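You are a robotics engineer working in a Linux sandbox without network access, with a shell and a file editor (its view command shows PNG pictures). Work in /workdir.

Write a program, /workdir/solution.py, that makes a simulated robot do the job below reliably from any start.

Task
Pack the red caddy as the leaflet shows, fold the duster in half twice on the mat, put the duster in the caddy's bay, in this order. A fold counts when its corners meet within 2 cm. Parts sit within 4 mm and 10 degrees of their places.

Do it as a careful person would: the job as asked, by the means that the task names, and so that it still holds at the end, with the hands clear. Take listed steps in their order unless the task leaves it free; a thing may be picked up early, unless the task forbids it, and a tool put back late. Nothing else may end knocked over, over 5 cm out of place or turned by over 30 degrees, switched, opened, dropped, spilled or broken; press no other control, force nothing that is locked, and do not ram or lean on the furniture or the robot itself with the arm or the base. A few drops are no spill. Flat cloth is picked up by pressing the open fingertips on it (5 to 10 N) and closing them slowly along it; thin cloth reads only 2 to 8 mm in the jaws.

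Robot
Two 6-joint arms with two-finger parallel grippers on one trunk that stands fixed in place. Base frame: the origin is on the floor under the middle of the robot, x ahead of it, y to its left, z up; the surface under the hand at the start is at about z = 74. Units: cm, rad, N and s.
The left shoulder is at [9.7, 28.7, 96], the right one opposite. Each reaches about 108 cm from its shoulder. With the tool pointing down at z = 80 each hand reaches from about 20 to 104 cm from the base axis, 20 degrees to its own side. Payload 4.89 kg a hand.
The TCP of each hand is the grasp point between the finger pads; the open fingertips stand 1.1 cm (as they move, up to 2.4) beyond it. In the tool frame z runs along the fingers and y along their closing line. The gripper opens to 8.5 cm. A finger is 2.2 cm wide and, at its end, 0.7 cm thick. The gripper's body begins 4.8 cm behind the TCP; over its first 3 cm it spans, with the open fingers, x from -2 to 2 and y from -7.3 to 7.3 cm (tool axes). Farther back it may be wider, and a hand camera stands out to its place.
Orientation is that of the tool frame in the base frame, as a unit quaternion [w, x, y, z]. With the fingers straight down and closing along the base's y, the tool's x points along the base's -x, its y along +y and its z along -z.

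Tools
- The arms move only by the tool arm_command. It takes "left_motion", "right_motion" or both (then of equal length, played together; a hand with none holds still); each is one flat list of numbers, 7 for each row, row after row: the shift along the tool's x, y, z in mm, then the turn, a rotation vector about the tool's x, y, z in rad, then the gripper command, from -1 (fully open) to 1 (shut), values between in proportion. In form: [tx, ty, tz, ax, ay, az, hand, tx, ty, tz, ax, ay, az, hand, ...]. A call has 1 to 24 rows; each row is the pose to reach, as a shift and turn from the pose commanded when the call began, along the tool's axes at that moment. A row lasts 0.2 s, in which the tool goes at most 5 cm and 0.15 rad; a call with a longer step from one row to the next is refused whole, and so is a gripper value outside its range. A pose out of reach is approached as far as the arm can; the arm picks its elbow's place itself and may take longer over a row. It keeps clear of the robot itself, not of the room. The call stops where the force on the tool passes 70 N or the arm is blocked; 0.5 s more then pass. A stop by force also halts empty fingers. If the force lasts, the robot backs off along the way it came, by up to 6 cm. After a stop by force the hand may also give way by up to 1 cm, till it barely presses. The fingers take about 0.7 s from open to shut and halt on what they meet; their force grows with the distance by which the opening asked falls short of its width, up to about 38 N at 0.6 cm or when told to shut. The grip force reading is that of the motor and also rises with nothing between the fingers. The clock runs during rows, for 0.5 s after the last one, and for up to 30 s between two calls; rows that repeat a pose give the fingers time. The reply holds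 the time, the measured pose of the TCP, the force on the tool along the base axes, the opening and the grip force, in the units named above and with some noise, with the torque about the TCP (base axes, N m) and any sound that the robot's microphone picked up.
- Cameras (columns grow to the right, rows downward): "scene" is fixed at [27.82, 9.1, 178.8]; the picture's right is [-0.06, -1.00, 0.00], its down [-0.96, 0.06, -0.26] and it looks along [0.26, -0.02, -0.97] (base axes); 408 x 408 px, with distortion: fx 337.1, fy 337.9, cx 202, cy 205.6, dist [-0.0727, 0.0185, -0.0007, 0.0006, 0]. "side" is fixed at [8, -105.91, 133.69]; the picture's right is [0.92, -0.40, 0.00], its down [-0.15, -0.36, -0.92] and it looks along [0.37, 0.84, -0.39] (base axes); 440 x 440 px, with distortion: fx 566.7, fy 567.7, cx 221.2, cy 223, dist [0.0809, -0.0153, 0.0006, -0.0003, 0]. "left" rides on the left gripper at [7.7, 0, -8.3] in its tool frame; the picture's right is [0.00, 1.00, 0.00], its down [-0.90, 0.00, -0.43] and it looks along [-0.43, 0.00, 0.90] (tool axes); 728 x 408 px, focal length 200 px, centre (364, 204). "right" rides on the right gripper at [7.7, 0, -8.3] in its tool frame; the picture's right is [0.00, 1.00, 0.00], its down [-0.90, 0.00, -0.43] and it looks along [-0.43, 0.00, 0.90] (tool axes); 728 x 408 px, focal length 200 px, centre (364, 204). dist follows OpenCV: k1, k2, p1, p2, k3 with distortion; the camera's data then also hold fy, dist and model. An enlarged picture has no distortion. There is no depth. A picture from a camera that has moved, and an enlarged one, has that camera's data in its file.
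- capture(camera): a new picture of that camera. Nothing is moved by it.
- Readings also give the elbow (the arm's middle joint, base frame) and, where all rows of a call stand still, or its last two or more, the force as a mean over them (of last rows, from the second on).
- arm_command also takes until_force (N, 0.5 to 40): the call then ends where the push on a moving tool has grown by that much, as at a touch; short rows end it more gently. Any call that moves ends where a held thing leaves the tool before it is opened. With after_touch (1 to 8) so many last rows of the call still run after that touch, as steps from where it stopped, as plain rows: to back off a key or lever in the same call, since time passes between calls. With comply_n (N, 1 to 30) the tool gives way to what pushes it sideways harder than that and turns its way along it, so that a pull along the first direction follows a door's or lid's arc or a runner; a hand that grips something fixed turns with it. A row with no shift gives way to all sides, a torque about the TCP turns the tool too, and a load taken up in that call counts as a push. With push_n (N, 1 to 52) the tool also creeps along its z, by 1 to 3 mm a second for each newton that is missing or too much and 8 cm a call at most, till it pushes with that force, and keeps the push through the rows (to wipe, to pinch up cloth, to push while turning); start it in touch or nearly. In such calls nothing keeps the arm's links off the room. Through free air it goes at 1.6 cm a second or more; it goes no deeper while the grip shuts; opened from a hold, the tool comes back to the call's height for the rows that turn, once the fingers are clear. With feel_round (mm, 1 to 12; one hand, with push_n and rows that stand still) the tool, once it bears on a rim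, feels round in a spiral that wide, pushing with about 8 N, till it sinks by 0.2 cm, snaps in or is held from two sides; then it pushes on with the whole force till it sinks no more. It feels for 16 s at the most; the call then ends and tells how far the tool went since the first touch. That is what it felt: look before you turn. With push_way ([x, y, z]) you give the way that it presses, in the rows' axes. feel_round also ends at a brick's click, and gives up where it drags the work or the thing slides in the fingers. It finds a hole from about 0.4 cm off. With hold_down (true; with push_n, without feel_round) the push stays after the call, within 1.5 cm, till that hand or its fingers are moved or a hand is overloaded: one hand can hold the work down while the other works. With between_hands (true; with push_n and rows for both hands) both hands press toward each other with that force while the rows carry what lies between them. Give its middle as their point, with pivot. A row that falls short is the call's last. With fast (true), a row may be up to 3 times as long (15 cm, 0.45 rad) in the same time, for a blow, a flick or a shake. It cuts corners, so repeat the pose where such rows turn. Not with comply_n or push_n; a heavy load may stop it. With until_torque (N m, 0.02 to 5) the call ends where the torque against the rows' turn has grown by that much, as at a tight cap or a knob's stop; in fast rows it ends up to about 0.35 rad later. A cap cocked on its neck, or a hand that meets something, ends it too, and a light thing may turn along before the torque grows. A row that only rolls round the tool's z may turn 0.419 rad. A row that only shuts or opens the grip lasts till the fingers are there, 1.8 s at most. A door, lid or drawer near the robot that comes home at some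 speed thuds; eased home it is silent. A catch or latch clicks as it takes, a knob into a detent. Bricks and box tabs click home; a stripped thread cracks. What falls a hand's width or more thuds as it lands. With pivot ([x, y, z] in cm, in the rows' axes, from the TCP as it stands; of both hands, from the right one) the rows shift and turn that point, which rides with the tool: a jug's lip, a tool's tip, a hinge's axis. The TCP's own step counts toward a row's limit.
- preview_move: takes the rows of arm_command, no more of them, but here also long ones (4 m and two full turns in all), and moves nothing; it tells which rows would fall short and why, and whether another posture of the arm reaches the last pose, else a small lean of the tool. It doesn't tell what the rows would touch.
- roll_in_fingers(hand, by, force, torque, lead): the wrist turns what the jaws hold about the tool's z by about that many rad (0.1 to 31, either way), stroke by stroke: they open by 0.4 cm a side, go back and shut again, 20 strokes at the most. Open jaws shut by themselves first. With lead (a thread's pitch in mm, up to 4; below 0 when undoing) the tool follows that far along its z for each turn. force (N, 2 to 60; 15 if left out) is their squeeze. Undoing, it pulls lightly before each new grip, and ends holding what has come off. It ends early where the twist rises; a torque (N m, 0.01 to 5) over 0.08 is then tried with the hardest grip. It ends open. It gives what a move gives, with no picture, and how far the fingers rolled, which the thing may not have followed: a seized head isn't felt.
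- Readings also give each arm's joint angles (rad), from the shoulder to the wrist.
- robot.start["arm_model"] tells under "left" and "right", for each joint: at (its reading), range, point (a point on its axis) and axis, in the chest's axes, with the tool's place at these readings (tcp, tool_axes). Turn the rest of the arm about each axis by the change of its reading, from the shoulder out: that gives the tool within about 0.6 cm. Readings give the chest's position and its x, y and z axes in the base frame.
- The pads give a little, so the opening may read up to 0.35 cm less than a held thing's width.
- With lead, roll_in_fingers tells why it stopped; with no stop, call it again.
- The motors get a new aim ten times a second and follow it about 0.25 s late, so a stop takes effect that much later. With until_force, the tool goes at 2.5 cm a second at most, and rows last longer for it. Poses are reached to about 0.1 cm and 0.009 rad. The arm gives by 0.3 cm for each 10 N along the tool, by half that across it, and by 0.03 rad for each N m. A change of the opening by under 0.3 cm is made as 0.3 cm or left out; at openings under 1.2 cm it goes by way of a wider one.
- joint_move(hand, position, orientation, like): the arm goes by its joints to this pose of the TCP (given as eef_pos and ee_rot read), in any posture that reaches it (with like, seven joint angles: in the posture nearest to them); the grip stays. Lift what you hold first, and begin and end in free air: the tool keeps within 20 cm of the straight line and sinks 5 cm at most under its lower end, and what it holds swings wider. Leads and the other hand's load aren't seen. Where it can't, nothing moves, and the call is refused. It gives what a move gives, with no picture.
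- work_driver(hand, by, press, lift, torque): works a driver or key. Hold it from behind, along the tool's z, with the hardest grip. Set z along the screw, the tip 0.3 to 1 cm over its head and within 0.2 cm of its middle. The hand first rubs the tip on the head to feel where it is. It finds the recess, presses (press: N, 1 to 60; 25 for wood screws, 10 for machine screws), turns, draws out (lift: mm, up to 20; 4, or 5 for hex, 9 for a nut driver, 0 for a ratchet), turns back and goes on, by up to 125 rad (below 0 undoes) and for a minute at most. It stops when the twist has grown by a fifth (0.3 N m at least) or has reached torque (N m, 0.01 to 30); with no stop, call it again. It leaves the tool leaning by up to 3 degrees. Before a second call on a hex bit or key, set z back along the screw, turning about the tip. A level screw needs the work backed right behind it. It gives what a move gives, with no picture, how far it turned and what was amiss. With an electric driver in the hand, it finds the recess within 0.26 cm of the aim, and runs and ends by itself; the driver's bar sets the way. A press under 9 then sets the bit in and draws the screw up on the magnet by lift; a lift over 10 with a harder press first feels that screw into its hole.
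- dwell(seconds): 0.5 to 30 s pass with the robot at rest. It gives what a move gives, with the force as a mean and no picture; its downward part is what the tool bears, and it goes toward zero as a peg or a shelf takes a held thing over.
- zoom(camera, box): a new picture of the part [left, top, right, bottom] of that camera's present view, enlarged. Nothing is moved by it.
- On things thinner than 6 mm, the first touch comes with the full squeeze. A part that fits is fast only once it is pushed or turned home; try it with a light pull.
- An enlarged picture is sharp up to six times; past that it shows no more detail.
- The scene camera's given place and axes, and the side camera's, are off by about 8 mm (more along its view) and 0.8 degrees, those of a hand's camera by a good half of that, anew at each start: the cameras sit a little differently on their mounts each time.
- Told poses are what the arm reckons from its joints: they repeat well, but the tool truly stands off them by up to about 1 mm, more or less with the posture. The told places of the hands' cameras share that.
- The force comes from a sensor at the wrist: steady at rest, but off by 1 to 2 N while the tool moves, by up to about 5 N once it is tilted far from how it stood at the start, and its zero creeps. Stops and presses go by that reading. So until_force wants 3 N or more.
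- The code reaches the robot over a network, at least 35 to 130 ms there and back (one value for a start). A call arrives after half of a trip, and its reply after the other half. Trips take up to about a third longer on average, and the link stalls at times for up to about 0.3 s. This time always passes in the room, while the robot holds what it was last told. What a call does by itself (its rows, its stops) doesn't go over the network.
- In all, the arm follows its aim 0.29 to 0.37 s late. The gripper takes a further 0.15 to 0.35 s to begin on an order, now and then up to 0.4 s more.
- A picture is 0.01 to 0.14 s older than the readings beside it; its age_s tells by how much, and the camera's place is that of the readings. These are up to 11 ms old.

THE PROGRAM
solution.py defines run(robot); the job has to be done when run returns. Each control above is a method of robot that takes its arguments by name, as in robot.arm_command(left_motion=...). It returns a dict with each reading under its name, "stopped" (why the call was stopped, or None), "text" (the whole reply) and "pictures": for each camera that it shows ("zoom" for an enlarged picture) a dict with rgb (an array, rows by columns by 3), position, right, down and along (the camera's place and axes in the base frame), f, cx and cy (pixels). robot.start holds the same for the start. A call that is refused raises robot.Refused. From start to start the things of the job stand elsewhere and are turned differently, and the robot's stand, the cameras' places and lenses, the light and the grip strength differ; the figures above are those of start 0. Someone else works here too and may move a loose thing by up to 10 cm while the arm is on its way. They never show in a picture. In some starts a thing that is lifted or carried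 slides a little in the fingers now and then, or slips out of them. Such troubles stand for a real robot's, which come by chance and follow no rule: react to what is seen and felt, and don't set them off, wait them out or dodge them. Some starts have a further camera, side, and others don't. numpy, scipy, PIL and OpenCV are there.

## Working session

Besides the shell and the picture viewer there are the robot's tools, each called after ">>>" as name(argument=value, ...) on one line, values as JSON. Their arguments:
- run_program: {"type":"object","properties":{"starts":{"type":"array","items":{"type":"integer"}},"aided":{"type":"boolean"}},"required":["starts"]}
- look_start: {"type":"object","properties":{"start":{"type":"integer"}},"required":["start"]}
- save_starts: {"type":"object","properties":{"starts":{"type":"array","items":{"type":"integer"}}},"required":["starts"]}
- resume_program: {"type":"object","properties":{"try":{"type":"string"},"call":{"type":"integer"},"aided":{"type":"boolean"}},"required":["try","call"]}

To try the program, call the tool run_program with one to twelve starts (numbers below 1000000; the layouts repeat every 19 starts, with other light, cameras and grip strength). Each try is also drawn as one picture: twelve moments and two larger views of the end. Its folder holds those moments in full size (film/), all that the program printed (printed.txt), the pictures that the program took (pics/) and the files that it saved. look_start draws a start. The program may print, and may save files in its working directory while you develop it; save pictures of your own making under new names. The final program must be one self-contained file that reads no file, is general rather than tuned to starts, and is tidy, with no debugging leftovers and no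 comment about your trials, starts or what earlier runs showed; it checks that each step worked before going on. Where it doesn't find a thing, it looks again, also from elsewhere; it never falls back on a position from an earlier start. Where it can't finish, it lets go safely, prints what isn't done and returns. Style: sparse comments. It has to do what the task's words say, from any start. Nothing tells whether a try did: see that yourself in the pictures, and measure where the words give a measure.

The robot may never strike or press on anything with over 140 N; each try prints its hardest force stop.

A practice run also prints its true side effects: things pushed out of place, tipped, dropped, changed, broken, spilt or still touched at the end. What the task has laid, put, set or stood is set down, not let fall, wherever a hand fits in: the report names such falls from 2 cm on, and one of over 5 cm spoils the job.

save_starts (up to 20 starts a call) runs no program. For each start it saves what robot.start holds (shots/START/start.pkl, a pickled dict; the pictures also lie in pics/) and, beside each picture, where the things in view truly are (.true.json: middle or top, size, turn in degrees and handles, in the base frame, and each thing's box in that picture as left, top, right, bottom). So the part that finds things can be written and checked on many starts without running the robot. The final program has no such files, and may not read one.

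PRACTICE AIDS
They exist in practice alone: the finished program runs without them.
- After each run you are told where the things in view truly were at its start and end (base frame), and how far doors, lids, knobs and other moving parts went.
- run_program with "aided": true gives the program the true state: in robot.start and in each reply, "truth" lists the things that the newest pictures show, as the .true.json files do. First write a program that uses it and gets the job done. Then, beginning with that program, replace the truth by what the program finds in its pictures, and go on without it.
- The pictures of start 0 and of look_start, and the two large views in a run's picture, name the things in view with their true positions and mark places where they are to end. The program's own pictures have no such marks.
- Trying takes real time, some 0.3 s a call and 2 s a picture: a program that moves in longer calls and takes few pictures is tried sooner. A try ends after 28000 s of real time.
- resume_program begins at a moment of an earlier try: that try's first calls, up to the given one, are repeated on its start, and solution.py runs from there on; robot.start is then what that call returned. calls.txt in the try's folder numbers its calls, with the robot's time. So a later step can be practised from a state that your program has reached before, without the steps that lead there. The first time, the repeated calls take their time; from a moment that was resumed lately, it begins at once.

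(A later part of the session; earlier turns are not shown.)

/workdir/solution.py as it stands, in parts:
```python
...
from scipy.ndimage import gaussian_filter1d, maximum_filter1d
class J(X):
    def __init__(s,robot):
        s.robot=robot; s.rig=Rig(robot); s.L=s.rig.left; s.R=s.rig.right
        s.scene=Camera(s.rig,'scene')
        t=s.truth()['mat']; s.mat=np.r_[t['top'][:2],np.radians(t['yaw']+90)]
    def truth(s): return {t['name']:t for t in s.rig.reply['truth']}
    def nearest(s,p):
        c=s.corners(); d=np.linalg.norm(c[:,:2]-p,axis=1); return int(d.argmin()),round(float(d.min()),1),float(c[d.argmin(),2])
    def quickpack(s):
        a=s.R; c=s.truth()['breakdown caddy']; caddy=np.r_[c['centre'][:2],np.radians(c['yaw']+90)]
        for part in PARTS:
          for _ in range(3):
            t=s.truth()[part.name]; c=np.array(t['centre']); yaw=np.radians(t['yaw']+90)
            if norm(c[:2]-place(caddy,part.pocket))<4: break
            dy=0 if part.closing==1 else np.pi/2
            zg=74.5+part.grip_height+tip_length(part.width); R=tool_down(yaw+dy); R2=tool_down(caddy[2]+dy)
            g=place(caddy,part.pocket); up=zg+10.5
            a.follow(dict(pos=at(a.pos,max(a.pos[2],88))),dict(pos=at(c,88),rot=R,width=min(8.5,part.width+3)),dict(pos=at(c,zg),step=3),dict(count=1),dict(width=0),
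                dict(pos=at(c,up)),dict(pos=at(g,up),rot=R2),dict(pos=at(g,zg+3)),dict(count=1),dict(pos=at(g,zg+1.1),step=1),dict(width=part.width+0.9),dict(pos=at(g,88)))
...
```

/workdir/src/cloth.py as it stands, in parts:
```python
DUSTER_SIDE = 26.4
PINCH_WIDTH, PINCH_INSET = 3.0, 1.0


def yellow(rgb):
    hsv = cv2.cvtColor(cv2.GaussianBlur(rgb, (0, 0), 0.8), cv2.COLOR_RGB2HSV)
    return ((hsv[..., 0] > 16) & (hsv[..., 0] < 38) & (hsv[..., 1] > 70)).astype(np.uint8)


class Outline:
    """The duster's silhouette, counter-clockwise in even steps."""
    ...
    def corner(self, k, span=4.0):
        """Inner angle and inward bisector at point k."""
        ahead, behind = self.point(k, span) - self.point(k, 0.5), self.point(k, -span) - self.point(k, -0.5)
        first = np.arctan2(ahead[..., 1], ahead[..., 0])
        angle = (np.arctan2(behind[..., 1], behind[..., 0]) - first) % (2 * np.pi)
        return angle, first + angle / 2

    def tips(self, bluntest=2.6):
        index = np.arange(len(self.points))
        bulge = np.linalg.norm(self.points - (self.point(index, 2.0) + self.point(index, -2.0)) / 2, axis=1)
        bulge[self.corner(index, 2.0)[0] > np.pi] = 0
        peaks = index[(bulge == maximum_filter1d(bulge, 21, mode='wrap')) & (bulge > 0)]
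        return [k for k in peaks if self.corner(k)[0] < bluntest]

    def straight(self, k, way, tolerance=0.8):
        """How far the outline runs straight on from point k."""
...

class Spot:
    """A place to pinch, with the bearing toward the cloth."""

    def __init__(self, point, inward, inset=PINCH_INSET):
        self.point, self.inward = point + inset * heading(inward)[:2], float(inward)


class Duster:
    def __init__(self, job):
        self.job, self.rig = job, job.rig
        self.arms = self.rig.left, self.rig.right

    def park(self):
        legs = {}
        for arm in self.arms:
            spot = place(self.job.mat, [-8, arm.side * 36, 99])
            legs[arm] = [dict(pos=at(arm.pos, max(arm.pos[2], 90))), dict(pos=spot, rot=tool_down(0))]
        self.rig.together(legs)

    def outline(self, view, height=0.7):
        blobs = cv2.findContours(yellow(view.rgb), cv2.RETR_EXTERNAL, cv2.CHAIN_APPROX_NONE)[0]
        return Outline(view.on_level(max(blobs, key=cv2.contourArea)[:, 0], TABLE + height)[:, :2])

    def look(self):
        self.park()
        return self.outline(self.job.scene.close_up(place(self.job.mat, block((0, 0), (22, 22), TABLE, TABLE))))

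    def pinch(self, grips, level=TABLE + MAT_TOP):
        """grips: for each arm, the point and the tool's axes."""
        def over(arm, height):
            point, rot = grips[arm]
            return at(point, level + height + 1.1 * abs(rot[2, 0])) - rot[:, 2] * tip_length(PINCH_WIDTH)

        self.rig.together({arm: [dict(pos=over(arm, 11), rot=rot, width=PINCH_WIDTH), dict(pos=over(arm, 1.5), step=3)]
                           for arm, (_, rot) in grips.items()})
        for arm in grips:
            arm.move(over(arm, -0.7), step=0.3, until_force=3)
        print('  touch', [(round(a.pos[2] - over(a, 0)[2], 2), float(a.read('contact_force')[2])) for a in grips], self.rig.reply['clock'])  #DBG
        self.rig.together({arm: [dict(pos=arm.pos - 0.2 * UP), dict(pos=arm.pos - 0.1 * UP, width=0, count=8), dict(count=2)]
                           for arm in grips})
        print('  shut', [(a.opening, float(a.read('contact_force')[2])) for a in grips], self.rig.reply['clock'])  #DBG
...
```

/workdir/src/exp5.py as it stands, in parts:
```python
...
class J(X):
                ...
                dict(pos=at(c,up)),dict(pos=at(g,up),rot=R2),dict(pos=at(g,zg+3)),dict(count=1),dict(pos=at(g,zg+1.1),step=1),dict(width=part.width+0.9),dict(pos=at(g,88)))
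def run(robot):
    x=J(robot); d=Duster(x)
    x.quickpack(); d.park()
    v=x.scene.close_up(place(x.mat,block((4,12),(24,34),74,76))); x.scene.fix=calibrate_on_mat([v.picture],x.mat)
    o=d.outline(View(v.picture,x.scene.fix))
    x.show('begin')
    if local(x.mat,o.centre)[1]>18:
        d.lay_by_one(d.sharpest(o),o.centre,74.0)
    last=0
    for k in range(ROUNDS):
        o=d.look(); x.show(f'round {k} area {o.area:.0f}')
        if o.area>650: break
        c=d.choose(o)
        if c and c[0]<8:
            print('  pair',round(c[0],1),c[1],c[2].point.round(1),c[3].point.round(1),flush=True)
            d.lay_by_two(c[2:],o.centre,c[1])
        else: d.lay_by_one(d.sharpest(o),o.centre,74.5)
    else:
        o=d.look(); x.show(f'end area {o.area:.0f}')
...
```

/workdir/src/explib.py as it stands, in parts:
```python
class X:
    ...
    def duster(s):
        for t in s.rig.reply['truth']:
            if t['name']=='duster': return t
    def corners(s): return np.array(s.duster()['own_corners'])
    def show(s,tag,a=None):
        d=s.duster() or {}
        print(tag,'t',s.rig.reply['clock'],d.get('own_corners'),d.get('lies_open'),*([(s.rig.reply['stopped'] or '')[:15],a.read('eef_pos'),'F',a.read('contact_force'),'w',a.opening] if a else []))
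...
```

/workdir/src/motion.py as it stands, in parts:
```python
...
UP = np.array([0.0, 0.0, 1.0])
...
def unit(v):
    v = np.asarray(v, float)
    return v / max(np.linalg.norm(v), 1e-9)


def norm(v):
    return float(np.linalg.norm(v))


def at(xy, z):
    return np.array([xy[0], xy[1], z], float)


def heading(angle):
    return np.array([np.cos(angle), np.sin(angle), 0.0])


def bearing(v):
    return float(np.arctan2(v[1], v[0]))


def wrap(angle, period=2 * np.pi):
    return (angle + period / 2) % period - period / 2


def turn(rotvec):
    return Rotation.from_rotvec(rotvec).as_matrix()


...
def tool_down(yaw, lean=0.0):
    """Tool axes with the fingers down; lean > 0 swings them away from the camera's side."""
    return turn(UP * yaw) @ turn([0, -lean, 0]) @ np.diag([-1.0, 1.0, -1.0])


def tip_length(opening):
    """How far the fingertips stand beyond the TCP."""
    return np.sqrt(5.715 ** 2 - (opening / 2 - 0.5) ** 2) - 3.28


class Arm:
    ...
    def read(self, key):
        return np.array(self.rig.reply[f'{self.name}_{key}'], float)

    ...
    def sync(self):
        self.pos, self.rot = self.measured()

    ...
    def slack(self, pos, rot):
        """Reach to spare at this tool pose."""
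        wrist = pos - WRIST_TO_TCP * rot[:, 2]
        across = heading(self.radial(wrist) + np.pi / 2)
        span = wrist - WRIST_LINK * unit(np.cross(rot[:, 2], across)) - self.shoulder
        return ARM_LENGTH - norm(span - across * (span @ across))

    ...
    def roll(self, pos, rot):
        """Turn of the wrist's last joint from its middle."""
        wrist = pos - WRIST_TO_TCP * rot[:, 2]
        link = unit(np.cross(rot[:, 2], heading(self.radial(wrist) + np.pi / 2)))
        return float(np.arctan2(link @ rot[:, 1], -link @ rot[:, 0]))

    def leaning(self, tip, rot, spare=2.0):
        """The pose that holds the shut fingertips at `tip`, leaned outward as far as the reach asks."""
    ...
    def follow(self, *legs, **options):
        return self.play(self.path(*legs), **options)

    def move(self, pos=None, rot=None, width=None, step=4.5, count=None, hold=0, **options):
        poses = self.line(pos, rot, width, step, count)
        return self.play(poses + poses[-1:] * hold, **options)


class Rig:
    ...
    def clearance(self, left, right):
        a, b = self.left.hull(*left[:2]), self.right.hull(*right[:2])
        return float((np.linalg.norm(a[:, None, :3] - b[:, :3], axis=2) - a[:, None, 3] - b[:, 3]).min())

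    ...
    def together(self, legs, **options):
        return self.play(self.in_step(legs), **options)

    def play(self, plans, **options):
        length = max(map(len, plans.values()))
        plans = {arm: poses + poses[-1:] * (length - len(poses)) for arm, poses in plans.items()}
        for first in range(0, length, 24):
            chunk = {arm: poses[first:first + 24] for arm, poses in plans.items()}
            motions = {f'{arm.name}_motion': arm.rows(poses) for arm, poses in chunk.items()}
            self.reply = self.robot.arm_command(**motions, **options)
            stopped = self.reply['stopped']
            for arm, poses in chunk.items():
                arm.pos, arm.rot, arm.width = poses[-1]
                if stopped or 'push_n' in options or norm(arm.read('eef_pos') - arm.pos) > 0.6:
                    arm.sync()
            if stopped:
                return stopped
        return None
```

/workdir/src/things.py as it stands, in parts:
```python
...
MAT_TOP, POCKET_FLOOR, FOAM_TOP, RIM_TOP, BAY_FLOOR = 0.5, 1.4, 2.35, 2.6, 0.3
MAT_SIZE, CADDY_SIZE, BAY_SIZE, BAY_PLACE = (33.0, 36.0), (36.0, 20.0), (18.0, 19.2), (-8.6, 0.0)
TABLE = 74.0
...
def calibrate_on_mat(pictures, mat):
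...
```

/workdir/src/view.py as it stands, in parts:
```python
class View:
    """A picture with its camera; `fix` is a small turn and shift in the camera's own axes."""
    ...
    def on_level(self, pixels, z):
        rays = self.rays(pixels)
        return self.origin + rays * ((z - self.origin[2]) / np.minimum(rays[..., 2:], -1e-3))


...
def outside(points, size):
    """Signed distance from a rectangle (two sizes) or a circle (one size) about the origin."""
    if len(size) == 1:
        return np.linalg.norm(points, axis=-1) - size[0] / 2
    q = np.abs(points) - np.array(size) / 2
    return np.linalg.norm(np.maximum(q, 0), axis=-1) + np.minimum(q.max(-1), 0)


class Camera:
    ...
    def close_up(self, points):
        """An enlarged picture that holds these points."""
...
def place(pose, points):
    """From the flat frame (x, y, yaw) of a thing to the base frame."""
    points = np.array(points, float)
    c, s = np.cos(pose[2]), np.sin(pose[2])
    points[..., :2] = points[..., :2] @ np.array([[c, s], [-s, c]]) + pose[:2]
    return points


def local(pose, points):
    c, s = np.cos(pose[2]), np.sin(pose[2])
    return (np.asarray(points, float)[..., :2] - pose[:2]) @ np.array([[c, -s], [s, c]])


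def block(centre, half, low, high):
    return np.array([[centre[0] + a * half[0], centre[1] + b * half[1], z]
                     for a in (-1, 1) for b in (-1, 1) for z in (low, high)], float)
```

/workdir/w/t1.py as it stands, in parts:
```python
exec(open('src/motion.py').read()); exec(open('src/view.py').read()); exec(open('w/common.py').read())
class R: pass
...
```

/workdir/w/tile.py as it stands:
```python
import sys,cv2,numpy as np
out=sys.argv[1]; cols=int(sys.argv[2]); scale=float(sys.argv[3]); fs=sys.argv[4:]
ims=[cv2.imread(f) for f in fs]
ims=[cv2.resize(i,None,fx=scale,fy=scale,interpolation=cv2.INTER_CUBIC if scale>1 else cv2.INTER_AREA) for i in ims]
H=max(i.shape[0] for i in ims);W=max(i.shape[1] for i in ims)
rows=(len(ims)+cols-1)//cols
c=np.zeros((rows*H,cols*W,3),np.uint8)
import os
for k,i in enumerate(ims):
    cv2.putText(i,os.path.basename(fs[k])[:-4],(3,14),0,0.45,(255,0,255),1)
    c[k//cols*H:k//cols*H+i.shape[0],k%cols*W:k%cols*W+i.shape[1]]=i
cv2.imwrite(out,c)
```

View /workdir/w/a.png

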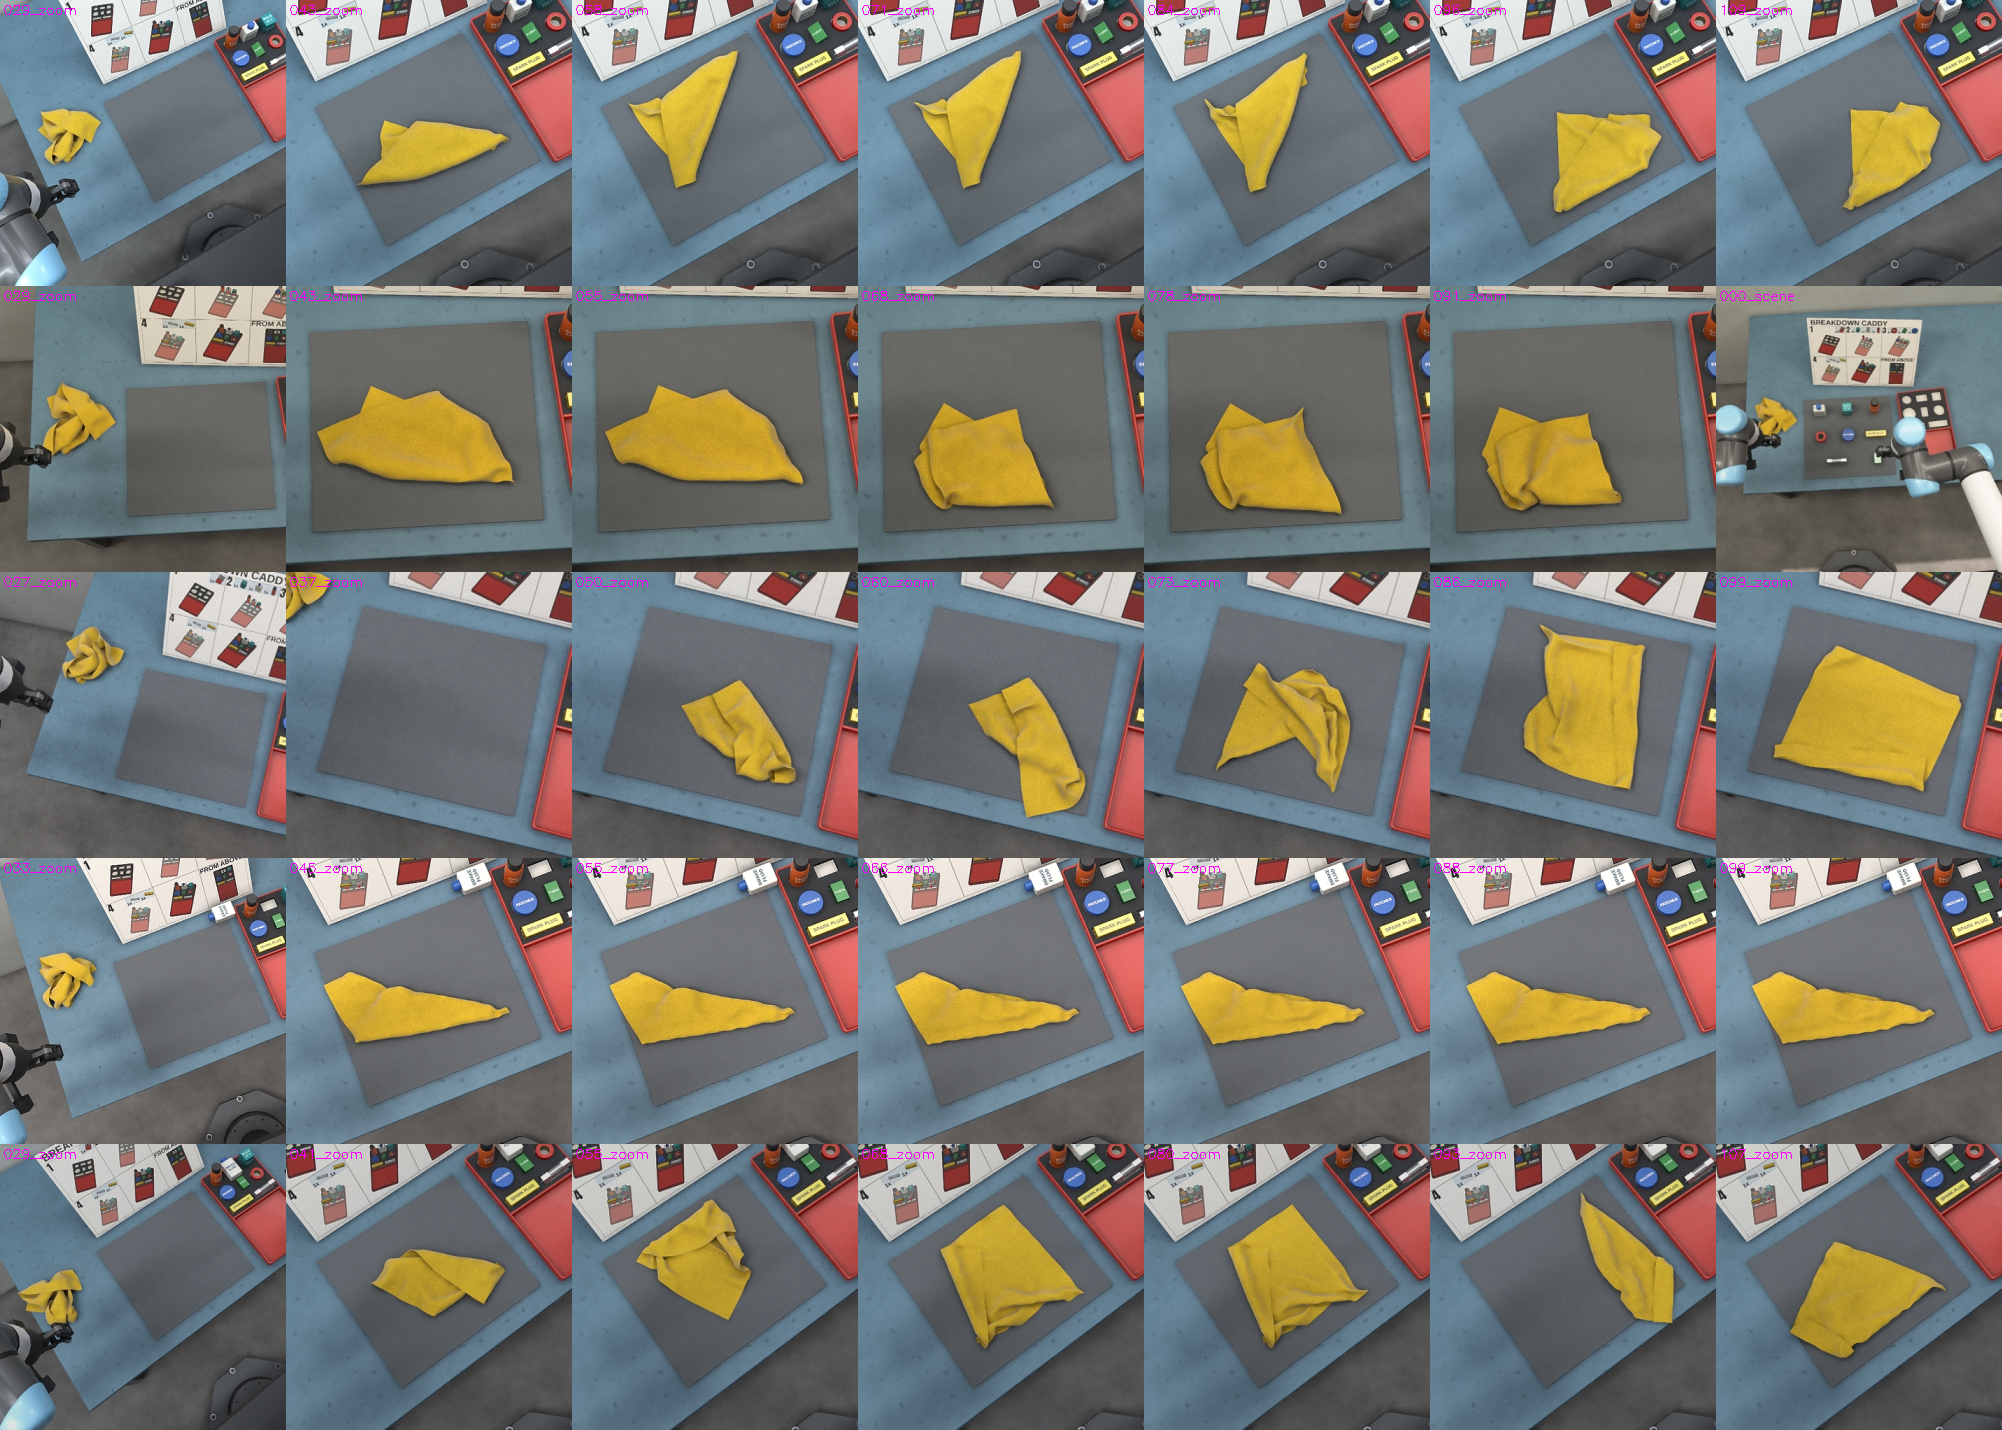

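```bash
cd /workdir && tail -5 runs/011_start3/calls.txt; tail -3 runs/011_start6/calls.txt; tail -3 runs/011_start8/calls.txt;  ls runs/011_start3/film; python w/tile.py w/a.png 2 0.8 $(ls runs/011_start3/film/* | tail -4)
```

```text
67 263.0 s zoom
68 265.9 s arm_command
69 270.2 s arm_command
70 271.1 s arm_command
71 272.4 s arm_command
74 342.2 s arm_command
75 344.4 s arm_command
76 344.5 s zoom
77 295.4 s arm_command
78 298.1 s arm_command
79 298.2 s zoom
00_0s.png
01_16s.png
02_45s.png
03_64s.png
04_79s.png
05_89s.png
06_113s.png
07_147s.png
08_168s.png
09_193s.png
10_243s.png
11_272s.png
```

View /workdir/w/a.png

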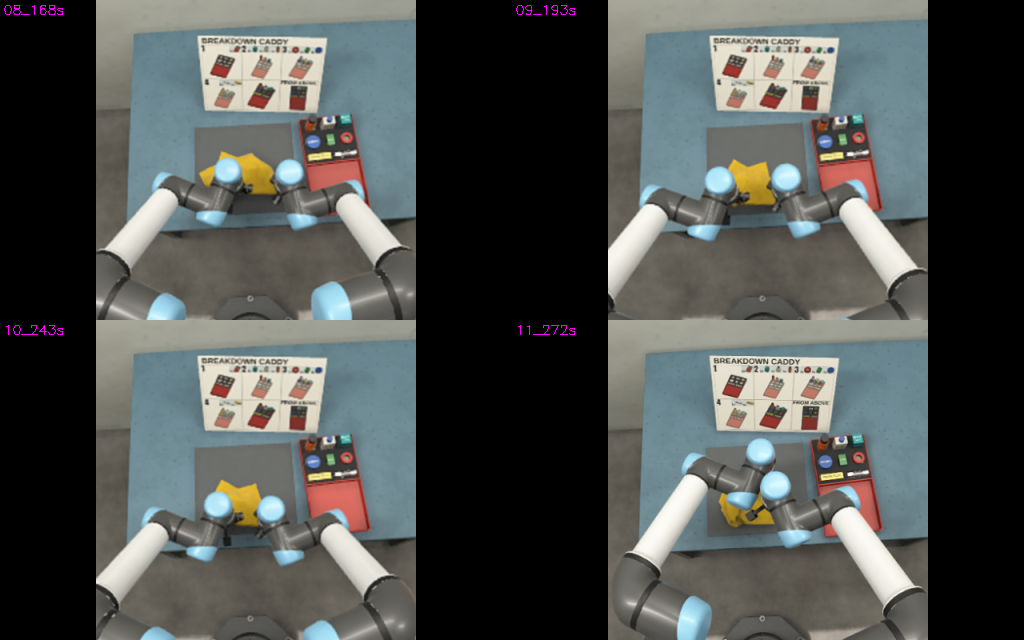

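```bash
cd /workdir && grep -n zoom runs/011_start8/calls.txt; python - <<'EOF'
s=open('src/motion.py').read()
old=s[s.index("            stopped = self.reply['stopped']"):]
new='''            stopped = self.reply['stopped']
            for arm, poses in chunk.items():
                arm.pos, arm.rot, arm.width = poses[-1]
                if norm(arm.read('eef_pos') - arm.pos) > 0.8 and norm(arm.read('contact_force')) < 10:
                    stopped = stopped or 'short of its aim'
            if stopped or 'push_n' in options:
                for arm in chunk:
                    arm.sync()
            if stopped:
                return stopped
        return None
'''
open('src/motion.py','w').write(s.replace(old,new))
s=open('src/exp5.py').read()
open('src/explib2.py','w').write(s[:s.index('def run(robot)')])
EOF
cat > src/exp6.py <<'EOF'

def run(robot):
    x=J(robot); d=Duster(x); a=x.R
    c=x.corners()
    if x.mat[1]>0: i=0; e1=unit([22.5,6.5]); e2=unit([-5.3,24])
    else: i=1; e1=unit(c[2,:2]-c[1,:2]); e2=np.array([e1[1],-e1[0]]); e2*=np.sign(e2@(c[3,:2]-c[1,:2]))
    b=unit(e1+e2); bp=np.array([-b[1],b[0]]); c0=c[i].copy()
    def trial(tag,off,closing,w,n=3,press=0.3,twist=0):
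        c=x.corners()[i]; t0=x.rig.reply['clock']; p=c[:2]+off
        Rr=min((tool_down(bearing(closing)+np.pi/2+k*np.pi) for k in (0,1)),key=lambda r:abs(a.roll(at(p,77),r)-twist/2))
        tcp=lambda z: at(p,z+tip_length(w))
        a.follow(dict(pos=tcp(77),rot=Rr,width=w),dict(pos=tcp(75.6),step=1))
        a.move(tcp(73.9),step=0.3,until_force=3); zt=a.pos[2]-tcp(0)[2]; p0=a.pos.copy()
        R2=turn(UP*twist)@Rr
        legs=[dict(pos=p0-UP*press)]+[dict(pos=p0+UP*(tip_length(w*(1-k/n))-tip_length(w)-press),width=w*(1-k/n),rot=turn(UP*twist*k/n)@Rr) for k in range(1,n+1)]
        a.follow(*legs); f=a.read('contact_force')[2]; t1=x.rig.reply['clock']; p1=a.pos.copy()
        a.move(a.pos+UP*4,step=2); w1=a.opening
        rel=x.corners()[i]-(a.read('eef_pos')+a.rot[:,2]*2.4)
        back=c0[:2]-c[:2]
        a.follow(dict(pos=p1+at(back-b*0.5,press+0.4),step=1.5,rot=Rr),dict(pos=p0+at(back,0.1),width=w,count=2),dict(count=1),dict(pos=p0+at(back,3),step=1.5))
        c2=x.corners()[i]
        print(f'{tag} w{w} n{n}: zt{zt:.2f} F{f:.0f} w{w1} rel b{rel[:2]@b:.1f} s{rel[:2]@bp:.1f} z{rel[2]:.1f} after {(c2-c0).round(1)} t{t1-t0:.0f}',flush=True)
    trial('par1.0',b*1.0,b,3); trial('par1.7',b*1.7,b,4.5); trial('par2.4',b*2.4,b,6); trial('par3.0',b*3.0,b,6)
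    trial('perp1.6',b*1.6,bp,5); trial('perp2.5',b*2.5,bp,6)
    trial('edge2.3',e1*2.3+e2*0.9,e1,5.5); trial('edge2.9',e1*2.9+e2*1.1,e1,5.5); trial('edge2.3',e1*2.3+e2*0.9,e1,5.5,n=1)
    trial('edge1.4',e1*1.4+e2*0.9,e1,4)
    trial('twist',b*1.3,bp,4,twist=1.0)
EOF
cat src/motion.py src/view.py src/things.py src/explib.py src/cloth.py src/explib2.py src/exp6.py > solution.py
```

```text
19:19 87.7 s zoom
28:28 119.0 s zoom
38:38 154.6 s zoom
48:48 189.4 s zoom
57:57 219.4 s zoom
68:68 257.8 s zoom
79:79 298.2 s zoom
```

>>> resume_program(try="011_start8", call=48, aided=true)

```text
start 8: the program ran to its end; ended at 330 s after 56 calls; force stops 0; side effects: none; picture: runs/012_start8/film.png
truly, at the start (base frame, cm): breakdown caddy middle [59.8, -34.3, 75.3], turned -90.0 degrees; chain lube can middle [71.0, -13.5, 79.4], turned -90.0 degrees; brake fluid bottle middle [71.0, 8.5, 78.4], turned -90.0 degrees; bulb carton middle [71.0, -2.5, 77.3], turned -90.0 degrees; patch tin middle [60.5, -2.5, 75.7], turned -90.0 degrees; fuse carton middle [50.5, -13.5, 75.6], turned -90.0 degrees; tape roll middle [60.5, 8.5, 75.4], turned -90.0 degrees; spark plug carton middle [60.5, -13.5, 75.6], turned -90.0 degrees; box spanner middle [50.5, 2.5, 75.5], turned -90.0 degrees; duster middle [70.9, 31.8, 76.0], its own corners [[62.8, 33.5, 76.2], [68.0, 30.8, 74.1], [69.2, 24.9, 74.7], [73.6, 41.0, 73.9]], 24% lying open; mat top [60.5, -2.5, 74.5], turned -90.0 degrees; caddy's bay top [51.2, -34.3, 74.3], turned -90.0 degrees; rubber mat middle [60.5, -2.5, 74.2], turned -90.0 degrees; leaflet middle [90.9, -7.8, 87.3], turned -89.0 degrees
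truly, at the end (base frame, cm): breakdown caddy middle [59.8, -34.3, 75.3], turned -90.0 degrees; chain lube can middle [74.3, -28.1, 80.3], turned -90.0 degrees; brake fluid bottle middle [75.0, -34.3, 77.8], turned -91.0 degrees; bulb carton middle [74.3, -40.6, 78.2], turned -90.0 degrees; patch tin middle [68.3, -28.3, 76.6], turned -90.0 degrees; fuse carton middle [68.4, -34.6, 76.5], turned -90.0 degrees; tape roll middle [68.3, -40.6, 76.3], turned -90.0 degrees; spark plug carton middle [62.7, -29.7, 76.5], turned -90.0 degrees; box spanner middle [62.8, -39.2, 76.9], turned -90.0 degrees; duster middle [68.9, -7.0, 75.4], its own corners [[75.7, -8.4, 75.3], [73.3, -13.5, 74.8], [64.3, -21.0, 75.3], [54.7, 3.7, 75.4]], 52% lying open; mat top [60.5, -2.5, 74.5], turned -90.0 degrees; caddy's bay top [51.2, -34.3, 74.3], turned -90.0 degrees; rubber mat middle [60.5, -2.5, 74.2], turned -90.0 degrees; leaflet middle [90.9, -7.8, 87.3], turned -89.0 degrees
par1.0 w3 n3: zt74.66 F6 w0.24 rel b-0.0 s0.2 z-0.0 after [ 0.1 -0.1  0. ] t12
par1.7 w4.5 n3: zt74.61 F6 w0.27 rel b-0.2 s0.1 z-0.1 after [-0.2 -0.1  0.4] t10
par2.4 w6 n3: zt74.64 F5 w0.48 rel b-0.2 s0.0 z0.3 after [-0.5  0.4  0.4] t10
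par3.0 w6 n3: zt74.64 F6 w0.51 rel b-0.2 s-0.0 z0.1 after [-1.5  1.2  0. ] t10
perp1.6 w5 n3: zt74.65 F6 w0.24 rel b-4.4 s-0.4 z-1.7 after [ 1.9 -1.2  0. ] t12
perp2.5 w6 n3: zt74.63 F5 w0.24 rel b-4.3 s-1.1 z0.6 after [2.3 0.  0. ] t10
edge2.3 w5.5 n3: zt74.67 F6 w0.36 rel b-0.8 s1.3 z-0.5 after [-2.3 -0.1  0. ] t10
edge2.9 w5.5 n3: zt74.79 F0 w0.45 rel b-3.3 s0.2 z-1.3 after [ 0.1 -1.2  0. ] t5
edge2.3 w5.5 n1: zt74.73 F6 w0.39 rel b-1.4 s0.8 z-1.9 after [ 0.  -0.4  0. ] t5
edge1.4 w4 n3: zt74.83 F5 w0.36 rel b-2.0 s1.0 z-1.8 after [ 0.5 -1.3  0. ] t6
twist w4 n3: zt74.95 F2 w0.39 rel b-0.8 s-1.0 z-0.0 after [-0.1 -1.4  0.2] t10
```

>>> resume_program(try="008_start0", call=136, aided=true)

```text
start 0: the program ran to its end; ended at 337 s after 56 calls; force stops 0; side effects: none; picture: runs/013_start0/film.png
truly, at the start (base frame, cm): breakdown caddy middle [56.3, -24.0, 75.3], turned -90.0 degrees; chain lube can middle [66.0, -3.5, 79.4], turned -90.0 degrees; brake fluid bottle middle [66.0, 18.5, 78.4], turned -90.0 degrees; bulb carton middle [66.0, 7.5, 77.3], turned -90.0 degrees; patch tin middle [55.5, 7.5, 75.7], turned -90.0 degrees; fuse carton middle [45.5, -3.5, 75.6], turned -90.0 degrees; tape roll middle [55.5, 18.5, 75.4], turned -90.0 degrees; spark plug carton middle [55.5, -3.5, 75.6], turned -90.0 degrees; box spanner middle [45.5, 12.5, 75.5], turned -90.0 degrees; duster middle [71.2, 39.6, 75.9], its own corners [[62.3, 42.9, 74.5], [66.5, 39.5, 74.1], [67.9, 34.3, 75.4], [75.4, 49.8, 74.1]], 27% lying open; mat top [55.5, 7.5, 74.5], turned -90.0 degrees; caddy's bay top [47.7, -23.9, 74.3], turned -90.0 degrees; rubber mat middle [55.5, 7.5, 74.2], turned -90.0 degrees; leaflet middle [85.9, 1.3, 87.3], turned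 -90.0 degrees
truly, at the end (base frame, cm): breakdown caddy middle [56.4, -24.2, 75.3], turned -90.0 degrees; chain lube can middle [71.0, -18.1, 80.3], turned -90.0 degrees; brake fluid bottle middle [70.9, -24.3, 79.3], turned -90.0 degrees; bulb carton middle [70.9, -30.5, 78.2], turned -90.0 degrees; patch tin middle [64.9, -18.2, 76.6], turned -90.0 degrees; fuse carton middle [64.9, -24.5, 76.5], turned -90.0 degrees; tape roll middle [64.8, -30.4, 76.3], turned -90.0 degrees; spark plug carton middle [58.5, -18.8, 77.5], turned -88.0 degrees; box spanner middle [59.5, -29.0, 76.4], turned -90.0 degrees; duster middle [50.1, 8.1, 75.4], its own corners [[44.9, -1.6, 74.6], [63.8, 1.2, 75.9], [46.9, 5.6, 76.9], [37.8, 17.5, 75.3]], 45% lying open; mat top [55.5, 7.5, 74.5], turned -90.0 degrees; caddy's bay top [47.8, -24.1, 74.3], turned -90.0 degrees; rubber mat middle [55.5, 7.5, 74.2], turned -90.0 degrees; leaflet middle [85.9, 1.3, 87.3], turned -90.0 degrees
par1.0 w3 n3: zt74.66 F6 w0.0 rel b-1.3 s-0.2 z-3.7 after [ 0.  -0.4  0. ] t12
par1.7 w4.5 n3: zt74.67 F5 w0.18 rel b0.0 s0.0 z0.3 after [ 0.2 -0.6  3.3] t5
par2.4 w6 n3: zt74.64 F6 w0.33 rel b-0.0 s-0.5 z1.0 after [-0.3  0.   0. ] t10
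par3.0 w6 n3: zt75.64 F0 w0.22 rel b-1.4 s0.9 z-0.8 after [-0.9 -0.2  0. ] t9
perp1.6 w5 n3: zt74.71 F6 w0.37 rel b-0.6 s-0.0 z-0.1 after [0.3 0.6 0. ] t11
perp2.5 w6 n3: zt74.69 F7 w0.3 rel b-3.5 s-1.3 z0.8 after [ 0.6 -1.7  0. ] t9
edge2.3 w5.5 n3: zt74.88 F5 w0.11 rel b-1.3 s-1.2 z-4.0 after [-0.1 -4.   0. ] t8
edge2.9 w5.5 n3: zt74.68 F18 w0.18 rel b-0.7 s-0.7 z-1.3 after [ 0.5 -0.6  0. ] t5
edge2.3 w5.5 n1: zt74.70 F7 w0.22 rel b-0.9 s-0.7 z-0.9 after [-0.1 -1.7  0. ] t5
edge1.4 w4 n3: zt74.52 F9 w0.22 rel b-0.5 s-0.6 z0.4 after [ 0.7 -0.1  0. ] t14
twist w4 n3: zt74.97 F2 w0.18 rel b-0.9 s-1.5 z1.3 after [-0.4 -0.7  0. ] t7
```

```bash
cd /workdir; ls -la --time-style=full-iso runs/012*/ runs/013*/ | grep "solution\|printed"
```

```text
-rw-r--r--  1 agent agent     877 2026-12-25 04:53:27.823112329 +0000 printed.txt
-rw-r--r--  1 agent agent   39110 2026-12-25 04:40:44.690623266 +0000 solution.py
-rw-r--r--  1 agent agent     874 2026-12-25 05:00:05.067473842 +0000 printed.txt
-rw-r--r--  1 agent agent   39110 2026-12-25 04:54:09.386055942 +0000 solution.py
```

```bash
cd /workdir && python - <<'EOF'
s=open('src/cloth.py').read()
head=s[:s.index('class Spot:')]
body='''class Spot:
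    """A tip of the duster, with the bearing from it into the cloth."""

    def __init__(self, point, inward):
        self.point, self.inward = np.array(point, float), float(inward)


# Ways to pinch a tip: turn of the closing line from the tip's bisector, opening, and how far inside.
ALONG, ACROSS, WIDE = (0.0, 3.0, 1.0), (np.pi / 2, 3.4, 1.1), (0.0, 5.5, 2.2)


class Duster:
    def __init__(self, job):
        self.job, self.rig = job, job.rig
        self.arms = self.rig.left, self.rig.right

    def park(self):
        legs = {}
        for arm in self.arms:
            spot = place(self.job.mat, [-8, arm.side * 36, 99])
            legs[arm] = [dict(pos=at(arm.pos, max(arm.pos[2], 90))), dict(pos=spot, rot=tool_down(0))]
        self.rig.together(legs)

    def outline(self, view, height=0.7):
        blobs = cv2.findContours(yellow(view.rgb), cv2.RETR_EXTERNAL, cv2.CHAIN_APPROX_NONE)[0]
        return Outline(view.on_level(max(blobs, key=cv2.contourArea)[:, 0], TABLE + height)[:, :2])

    def look(self):
        self.park()
        return self.outline(self.job.scene.close_up(place(self.job.mat, block((0, 0), (22, 22), TABLE, TABLE))))

    def tip(self, arm):
        return arm.pos + arm.rot[:, 2] * tip_length(0)

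    def pinch_rot(self, arm, point, closing, away=None, swing=0.0):
        """Tool axes that close along this bearing, with the camera toward `away` if the wrist allows."""
        def cost(rot):
            roll = arm.roll(at(point, 77), rot)
            toward = 0 if away is None else rot[:2, 0] @ unit(away)
            return 10 * max(0, abs(roll) - 2.7, abs(roll - swing) - 2.6) + 0.2 * abs(roll) - toward
        return min((tool_down(closing + side * np.pi / 2) for side in (1, -1)), key=cost)

    def pinch(self, arm, spot, ways=(ALONG, ACROSS, WIDE), away=None, swing=0.0):
        for angle, width, inset in ways:
            point = spot.point + inset * heading(spot.inward)[:2]
            rot = self.pinch_rot(arm, point, spot.inward + angle, away, swing)
            level = TABLE + tip_length(width) + MAT_TOP * (outside(local(self.job.mat, point), MAT_SIZE) < 1)
            near = norm(arm.pos[:2] - point) < 4
            arm.follow(dict(pos=at(point, level + (3 if near else 9)), rot=rot, width=width), dict(pos=at(point, level + 1.4), step=3))
            arm.move(at(point, level - 0.7), step=0.3, until_force=3)
            zt = arm.pos[2] - level  #DBG
            pressed = arm.pos - 0.3 * UP
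            arm.follow(dict(pos=pressed), dict(pos=pressed + UP * (tip_length(0) - tip_length(width)), width=0, count=2))
            f = arm.read('contact_force')[2]  #DBG
            arm.move(arm.pos + 2.5 * UP, step=1.3)
            log(f'   pinch {arm.name} way {angle:.1f} {width} zt {zt:.2f} F {f:.0f} w {arm.opening} {self.job.rel(arm)} t {self.rig.reply["clock"]}')  #DBG
            if arm.opening > 0.12:
                return True
        return False

    def release(self, arms, width=3.0):
        self.rig.together({arm: [dict(width=width), dict(pos=arm.pos + 6 * UP, step=2)] for arm in arms})

    def pinch_two(self, spots):
        mat = self.job.mat

        def cost(order):
            facing = bearing(order[0].point - order[1].point) - np.pi / 2
            poses = [(at(s.point, 77), tool_down(facing - arm.side * np.pi / 2)) for arm, s in zip(self.arms, order)]
            return (abs(wrap(facing - mat[2])) + 0.2 * max(0, 4 - self.rig.clearance(*poses))
                    + sum(max(0, 1 - arm.slack(*pose)) for arm, pose in zip(self.arms, poses)))

        order = min((spots, spots[::-1]), key=cost)
        apart = order[0].point - order[1].point
        swing = wrap(mat[2] - bearing(apart) + np.pi / 2)
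        first, second = sorted(self.arms, key=lambda arm: spots.index(order[self.arms.index(arm)]))
        if not self.pinch(first, spots[0], away=first.side * apart, swing=swing):
            return None
        upright = {first: first.rot}
        lean = np.clip((26 - norm(apart)) / 20, 0, 0.75)
        if lean > 0.05:
            rot = turn(np.cross(UP, at(first.side * unit(apart), 0)) * lean) @ first.rot
            first.move(self.tip(first) - rot[:, 2] * tip_length(0), rot)
        if not self.pinch(second, spots[1], away=second.side * apart, swing=swing):
            first.move(first.pos - 1.8 * UP, step=1)
            return self.release([first])
        upright[second] = second.rot
        return upright

    def lay_by_two(self, spots, centre, length=DUSTER_SIDE, flip=False):
        mat = self.job.mat
        upright = self.pinch_two(spots)
        if not upright:
            return
        left, right = (self.tip(arm)[:2] for arm in self.arms)
        middle, gap, facing = (left + right) / 2, norm(left - right), bearing(left - right) - np.pi / 2
        way = -1 if ((centre - middle) @ heading(facing)[:2] > 0) != flip else 1
        swing = wrap(mat[2] - facing)
        top = length + 2

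        def stage(xy, height, gap, share=1.0, **pace):
            side = heading(facing + swing * share + np.pi / 2) * gap / 2
            return {arm: dict(**arm.leaning(at(xy, TABLE + MAT_TOP + height) + arm.side * side,
                                            turn(UP * swing * share) @ upright[arm]), **pace) for arm in self.arms}

        def go(stages, **options):
            return self.rig.together({arm: [s[arm] for s in stages] for arm in self.arms}, **options)

        def along(s):
            return place(mat, [way * s, 0])

        gap = max(gap, 21)
        lifted = middle + 0.7 * (centre - middle)
        stages = [stage(lifted, 0.7 * top, gap, 0, step=3), stage(lifted, top, gap, 0, step=3)]
        stages += [stage(lifted + (along(-17) - lifted) * t, top, gap, t) for t in np.linspace(0, 1, 2 + int(abs(swing) / 0.3))[1:]]
        go(stages + stages[-1:] * 2)
        self.job.show('   hang')  #DBG
        go([stage(along(-17), top, 37, step=0.4)], until_force=3)
        gap = norm(self.tip(self.arms[0]) - self.tip(self.arms[1]))
        self.job.show(f'   taut {gap:.1f} {[a.read("contact_force").tolist() for a in self.arms]} {[a.opening for a in self.arms]}')  #DBG
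        gap = 24 if gap > 30 else gap - 0.8
        go([stage(along(-17), top, gap)])
        go([stage(along(-17 + s), top + 2, gap, step=14) for s in (-4, -4, 6, 6, -4, -4, 6, 6, 0, 0, 0, 0, 0)], fast=True)
        self.job.show('   shaken')  #DBG
        go([stage(along(s), h, gap, step=step) for s, h, step in
            ((-13, top - 5, 2.5), (8, 6, 3), (13.5, 2.5, 2), (13, 0.7, 1))])
        self.release(self.arms)

    def lay_by_one(self, spot, centre, ways=(WIDE, ACROSS)):
        mat = self.job.mat
        arm = self.rig.left if local(mat, spot.point)[1] > -5 else self.rig.right
        if not self.pinch(arm, spot, ways):
            return
        start, end = place(mat, [10, arm.side * 24]), place(mat, [-9, -arm.side * 13])
        way, rot = unit(end - start), arm.rot
        legs = [dict(**arm.leaning(at(centre, 92), rot), step=3)]
        legs += [dict(**arm.leaning(at(xy, TABLE + MAT_TOP + h), rot), step=step, count=count) for xy, h, step, count in
                 ((start, 39, 4, 1), (start, 39, 4, 3), (start + 7 * way, 32, 2.5, 1), (end - 8 * way, 7, 3, 1), (end + way, 3, 2, 1), (end, 0.8, 1, 1))]
        arm.follow(*legs)
        self.release([arm])
'''
open('src/cloth.py','w').write(head.replace('PINCH_WIDTH, PINCH_INSET = 3.0, 1.0\n','')+body)
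s=open('src/explib2.py').read()
s=s.replace('''    def truth(s)''','''    def show(s,tag):
        d=s.duster() or {}
        log(tag,'t',s.rig.reply['clock'],d.get('own_corners'),d.get('lies_open'))
    def rel(s,a):
        if not s.duster(): return ''
        t=a.read('eef_pos')+a.rot[:,2]*2.4; c=s.corners(); d=c-t; k=np.linalg.norm(d,axis=1)<5
        return [(i,(a.rot.T@d[i]).round(1).tolist()) for i in range(4) if k[i]]
    def truth(s)''')
s=s.replace('class J(X):','''def log(*a):
    with open('log.txt','a') as f: print(*a,file=f)
class J(X):''')
open('src/explib2.py','w').write(s)
EOF
cat > src/exp7.py <<'EOF'

def run(robot):
    x=J(robot); d=Duster(x)
    x.quickpack(); d.park()
    v=x.scene.close_up(place(x.mat,block((4,12),(24,34),74,76))); x.scene.fix=calibrate_on_mat([v.picture],x.mat)
    o=d.outline(View(v.picture,x.scene.fix))
    x.show('begin')
    # a point on the heap's side toward the mat
    k=int(np.argmin(local(x.mat,o.points)[:,1]+0.0*local(x.mat,o.points)[:,0]))
    d.lay_by_one(Spot(o.point(k),bearing(o.centre-o.point(k))),o.centre)
    last=None; areas=[]
    for r in range(5):
        o=d.look(); x.show(f'round {r} area {o.area:.0f}'); areas.append(round(o.area))
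        if o.area>665 or r==4: break
        found={}
        for k in o.tips():
            i,dist,z=x.nearest(o.point(k)); ang,inw=o.corner(k,3.0)
            if dist<0.9: found[i]=(abs(np.degrees(ang)-90)/20+(z-74.6),Spot(o.point(k),inw),k)
        log('  exposed',{i:round(f[0],1) for i,f in found.items()})
        pairs=[(found[i][0]+found[j][0]+5*((i-j)%2==0)+2*({i,j}==last),i,j) for i in found for j in found if i<j and norm(found[i][1].point-found[j][1].point)>7]
        if pairs:
            _,i,j=min(pairs); last={i,j}; log('  pair',i,j); areas.append(f'{i}{j}')
            d.lay_by_two([found[i][1],found[j][1]],o.centre)
        else:
            if found:
                k=min(found.values(),key=lambda f:f[0])[2]; way=max((1,-1),key=lambda w:o.straight(k,w)); k+=way*int(min(o.straight(k,way),12)/o.STEP)
            else: k=min(o.tips(3.0),key=lambda k:o.corner(k)[0])
            log('  single',o.point(k)); areas.append('s')
            d.lay_by_one(Spot(o.point(k),o.corner(k,2.5)[1]),o.centre)
    print(areas)
EOF
cat src/motion.py src/view.py src/things.py src/explib.py src/cloth.py src/explib2.py src/exp7.py > solution.py; python -c "import ast;ast.parse(open('solution.py').read())"
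```

```text
(no output)
```

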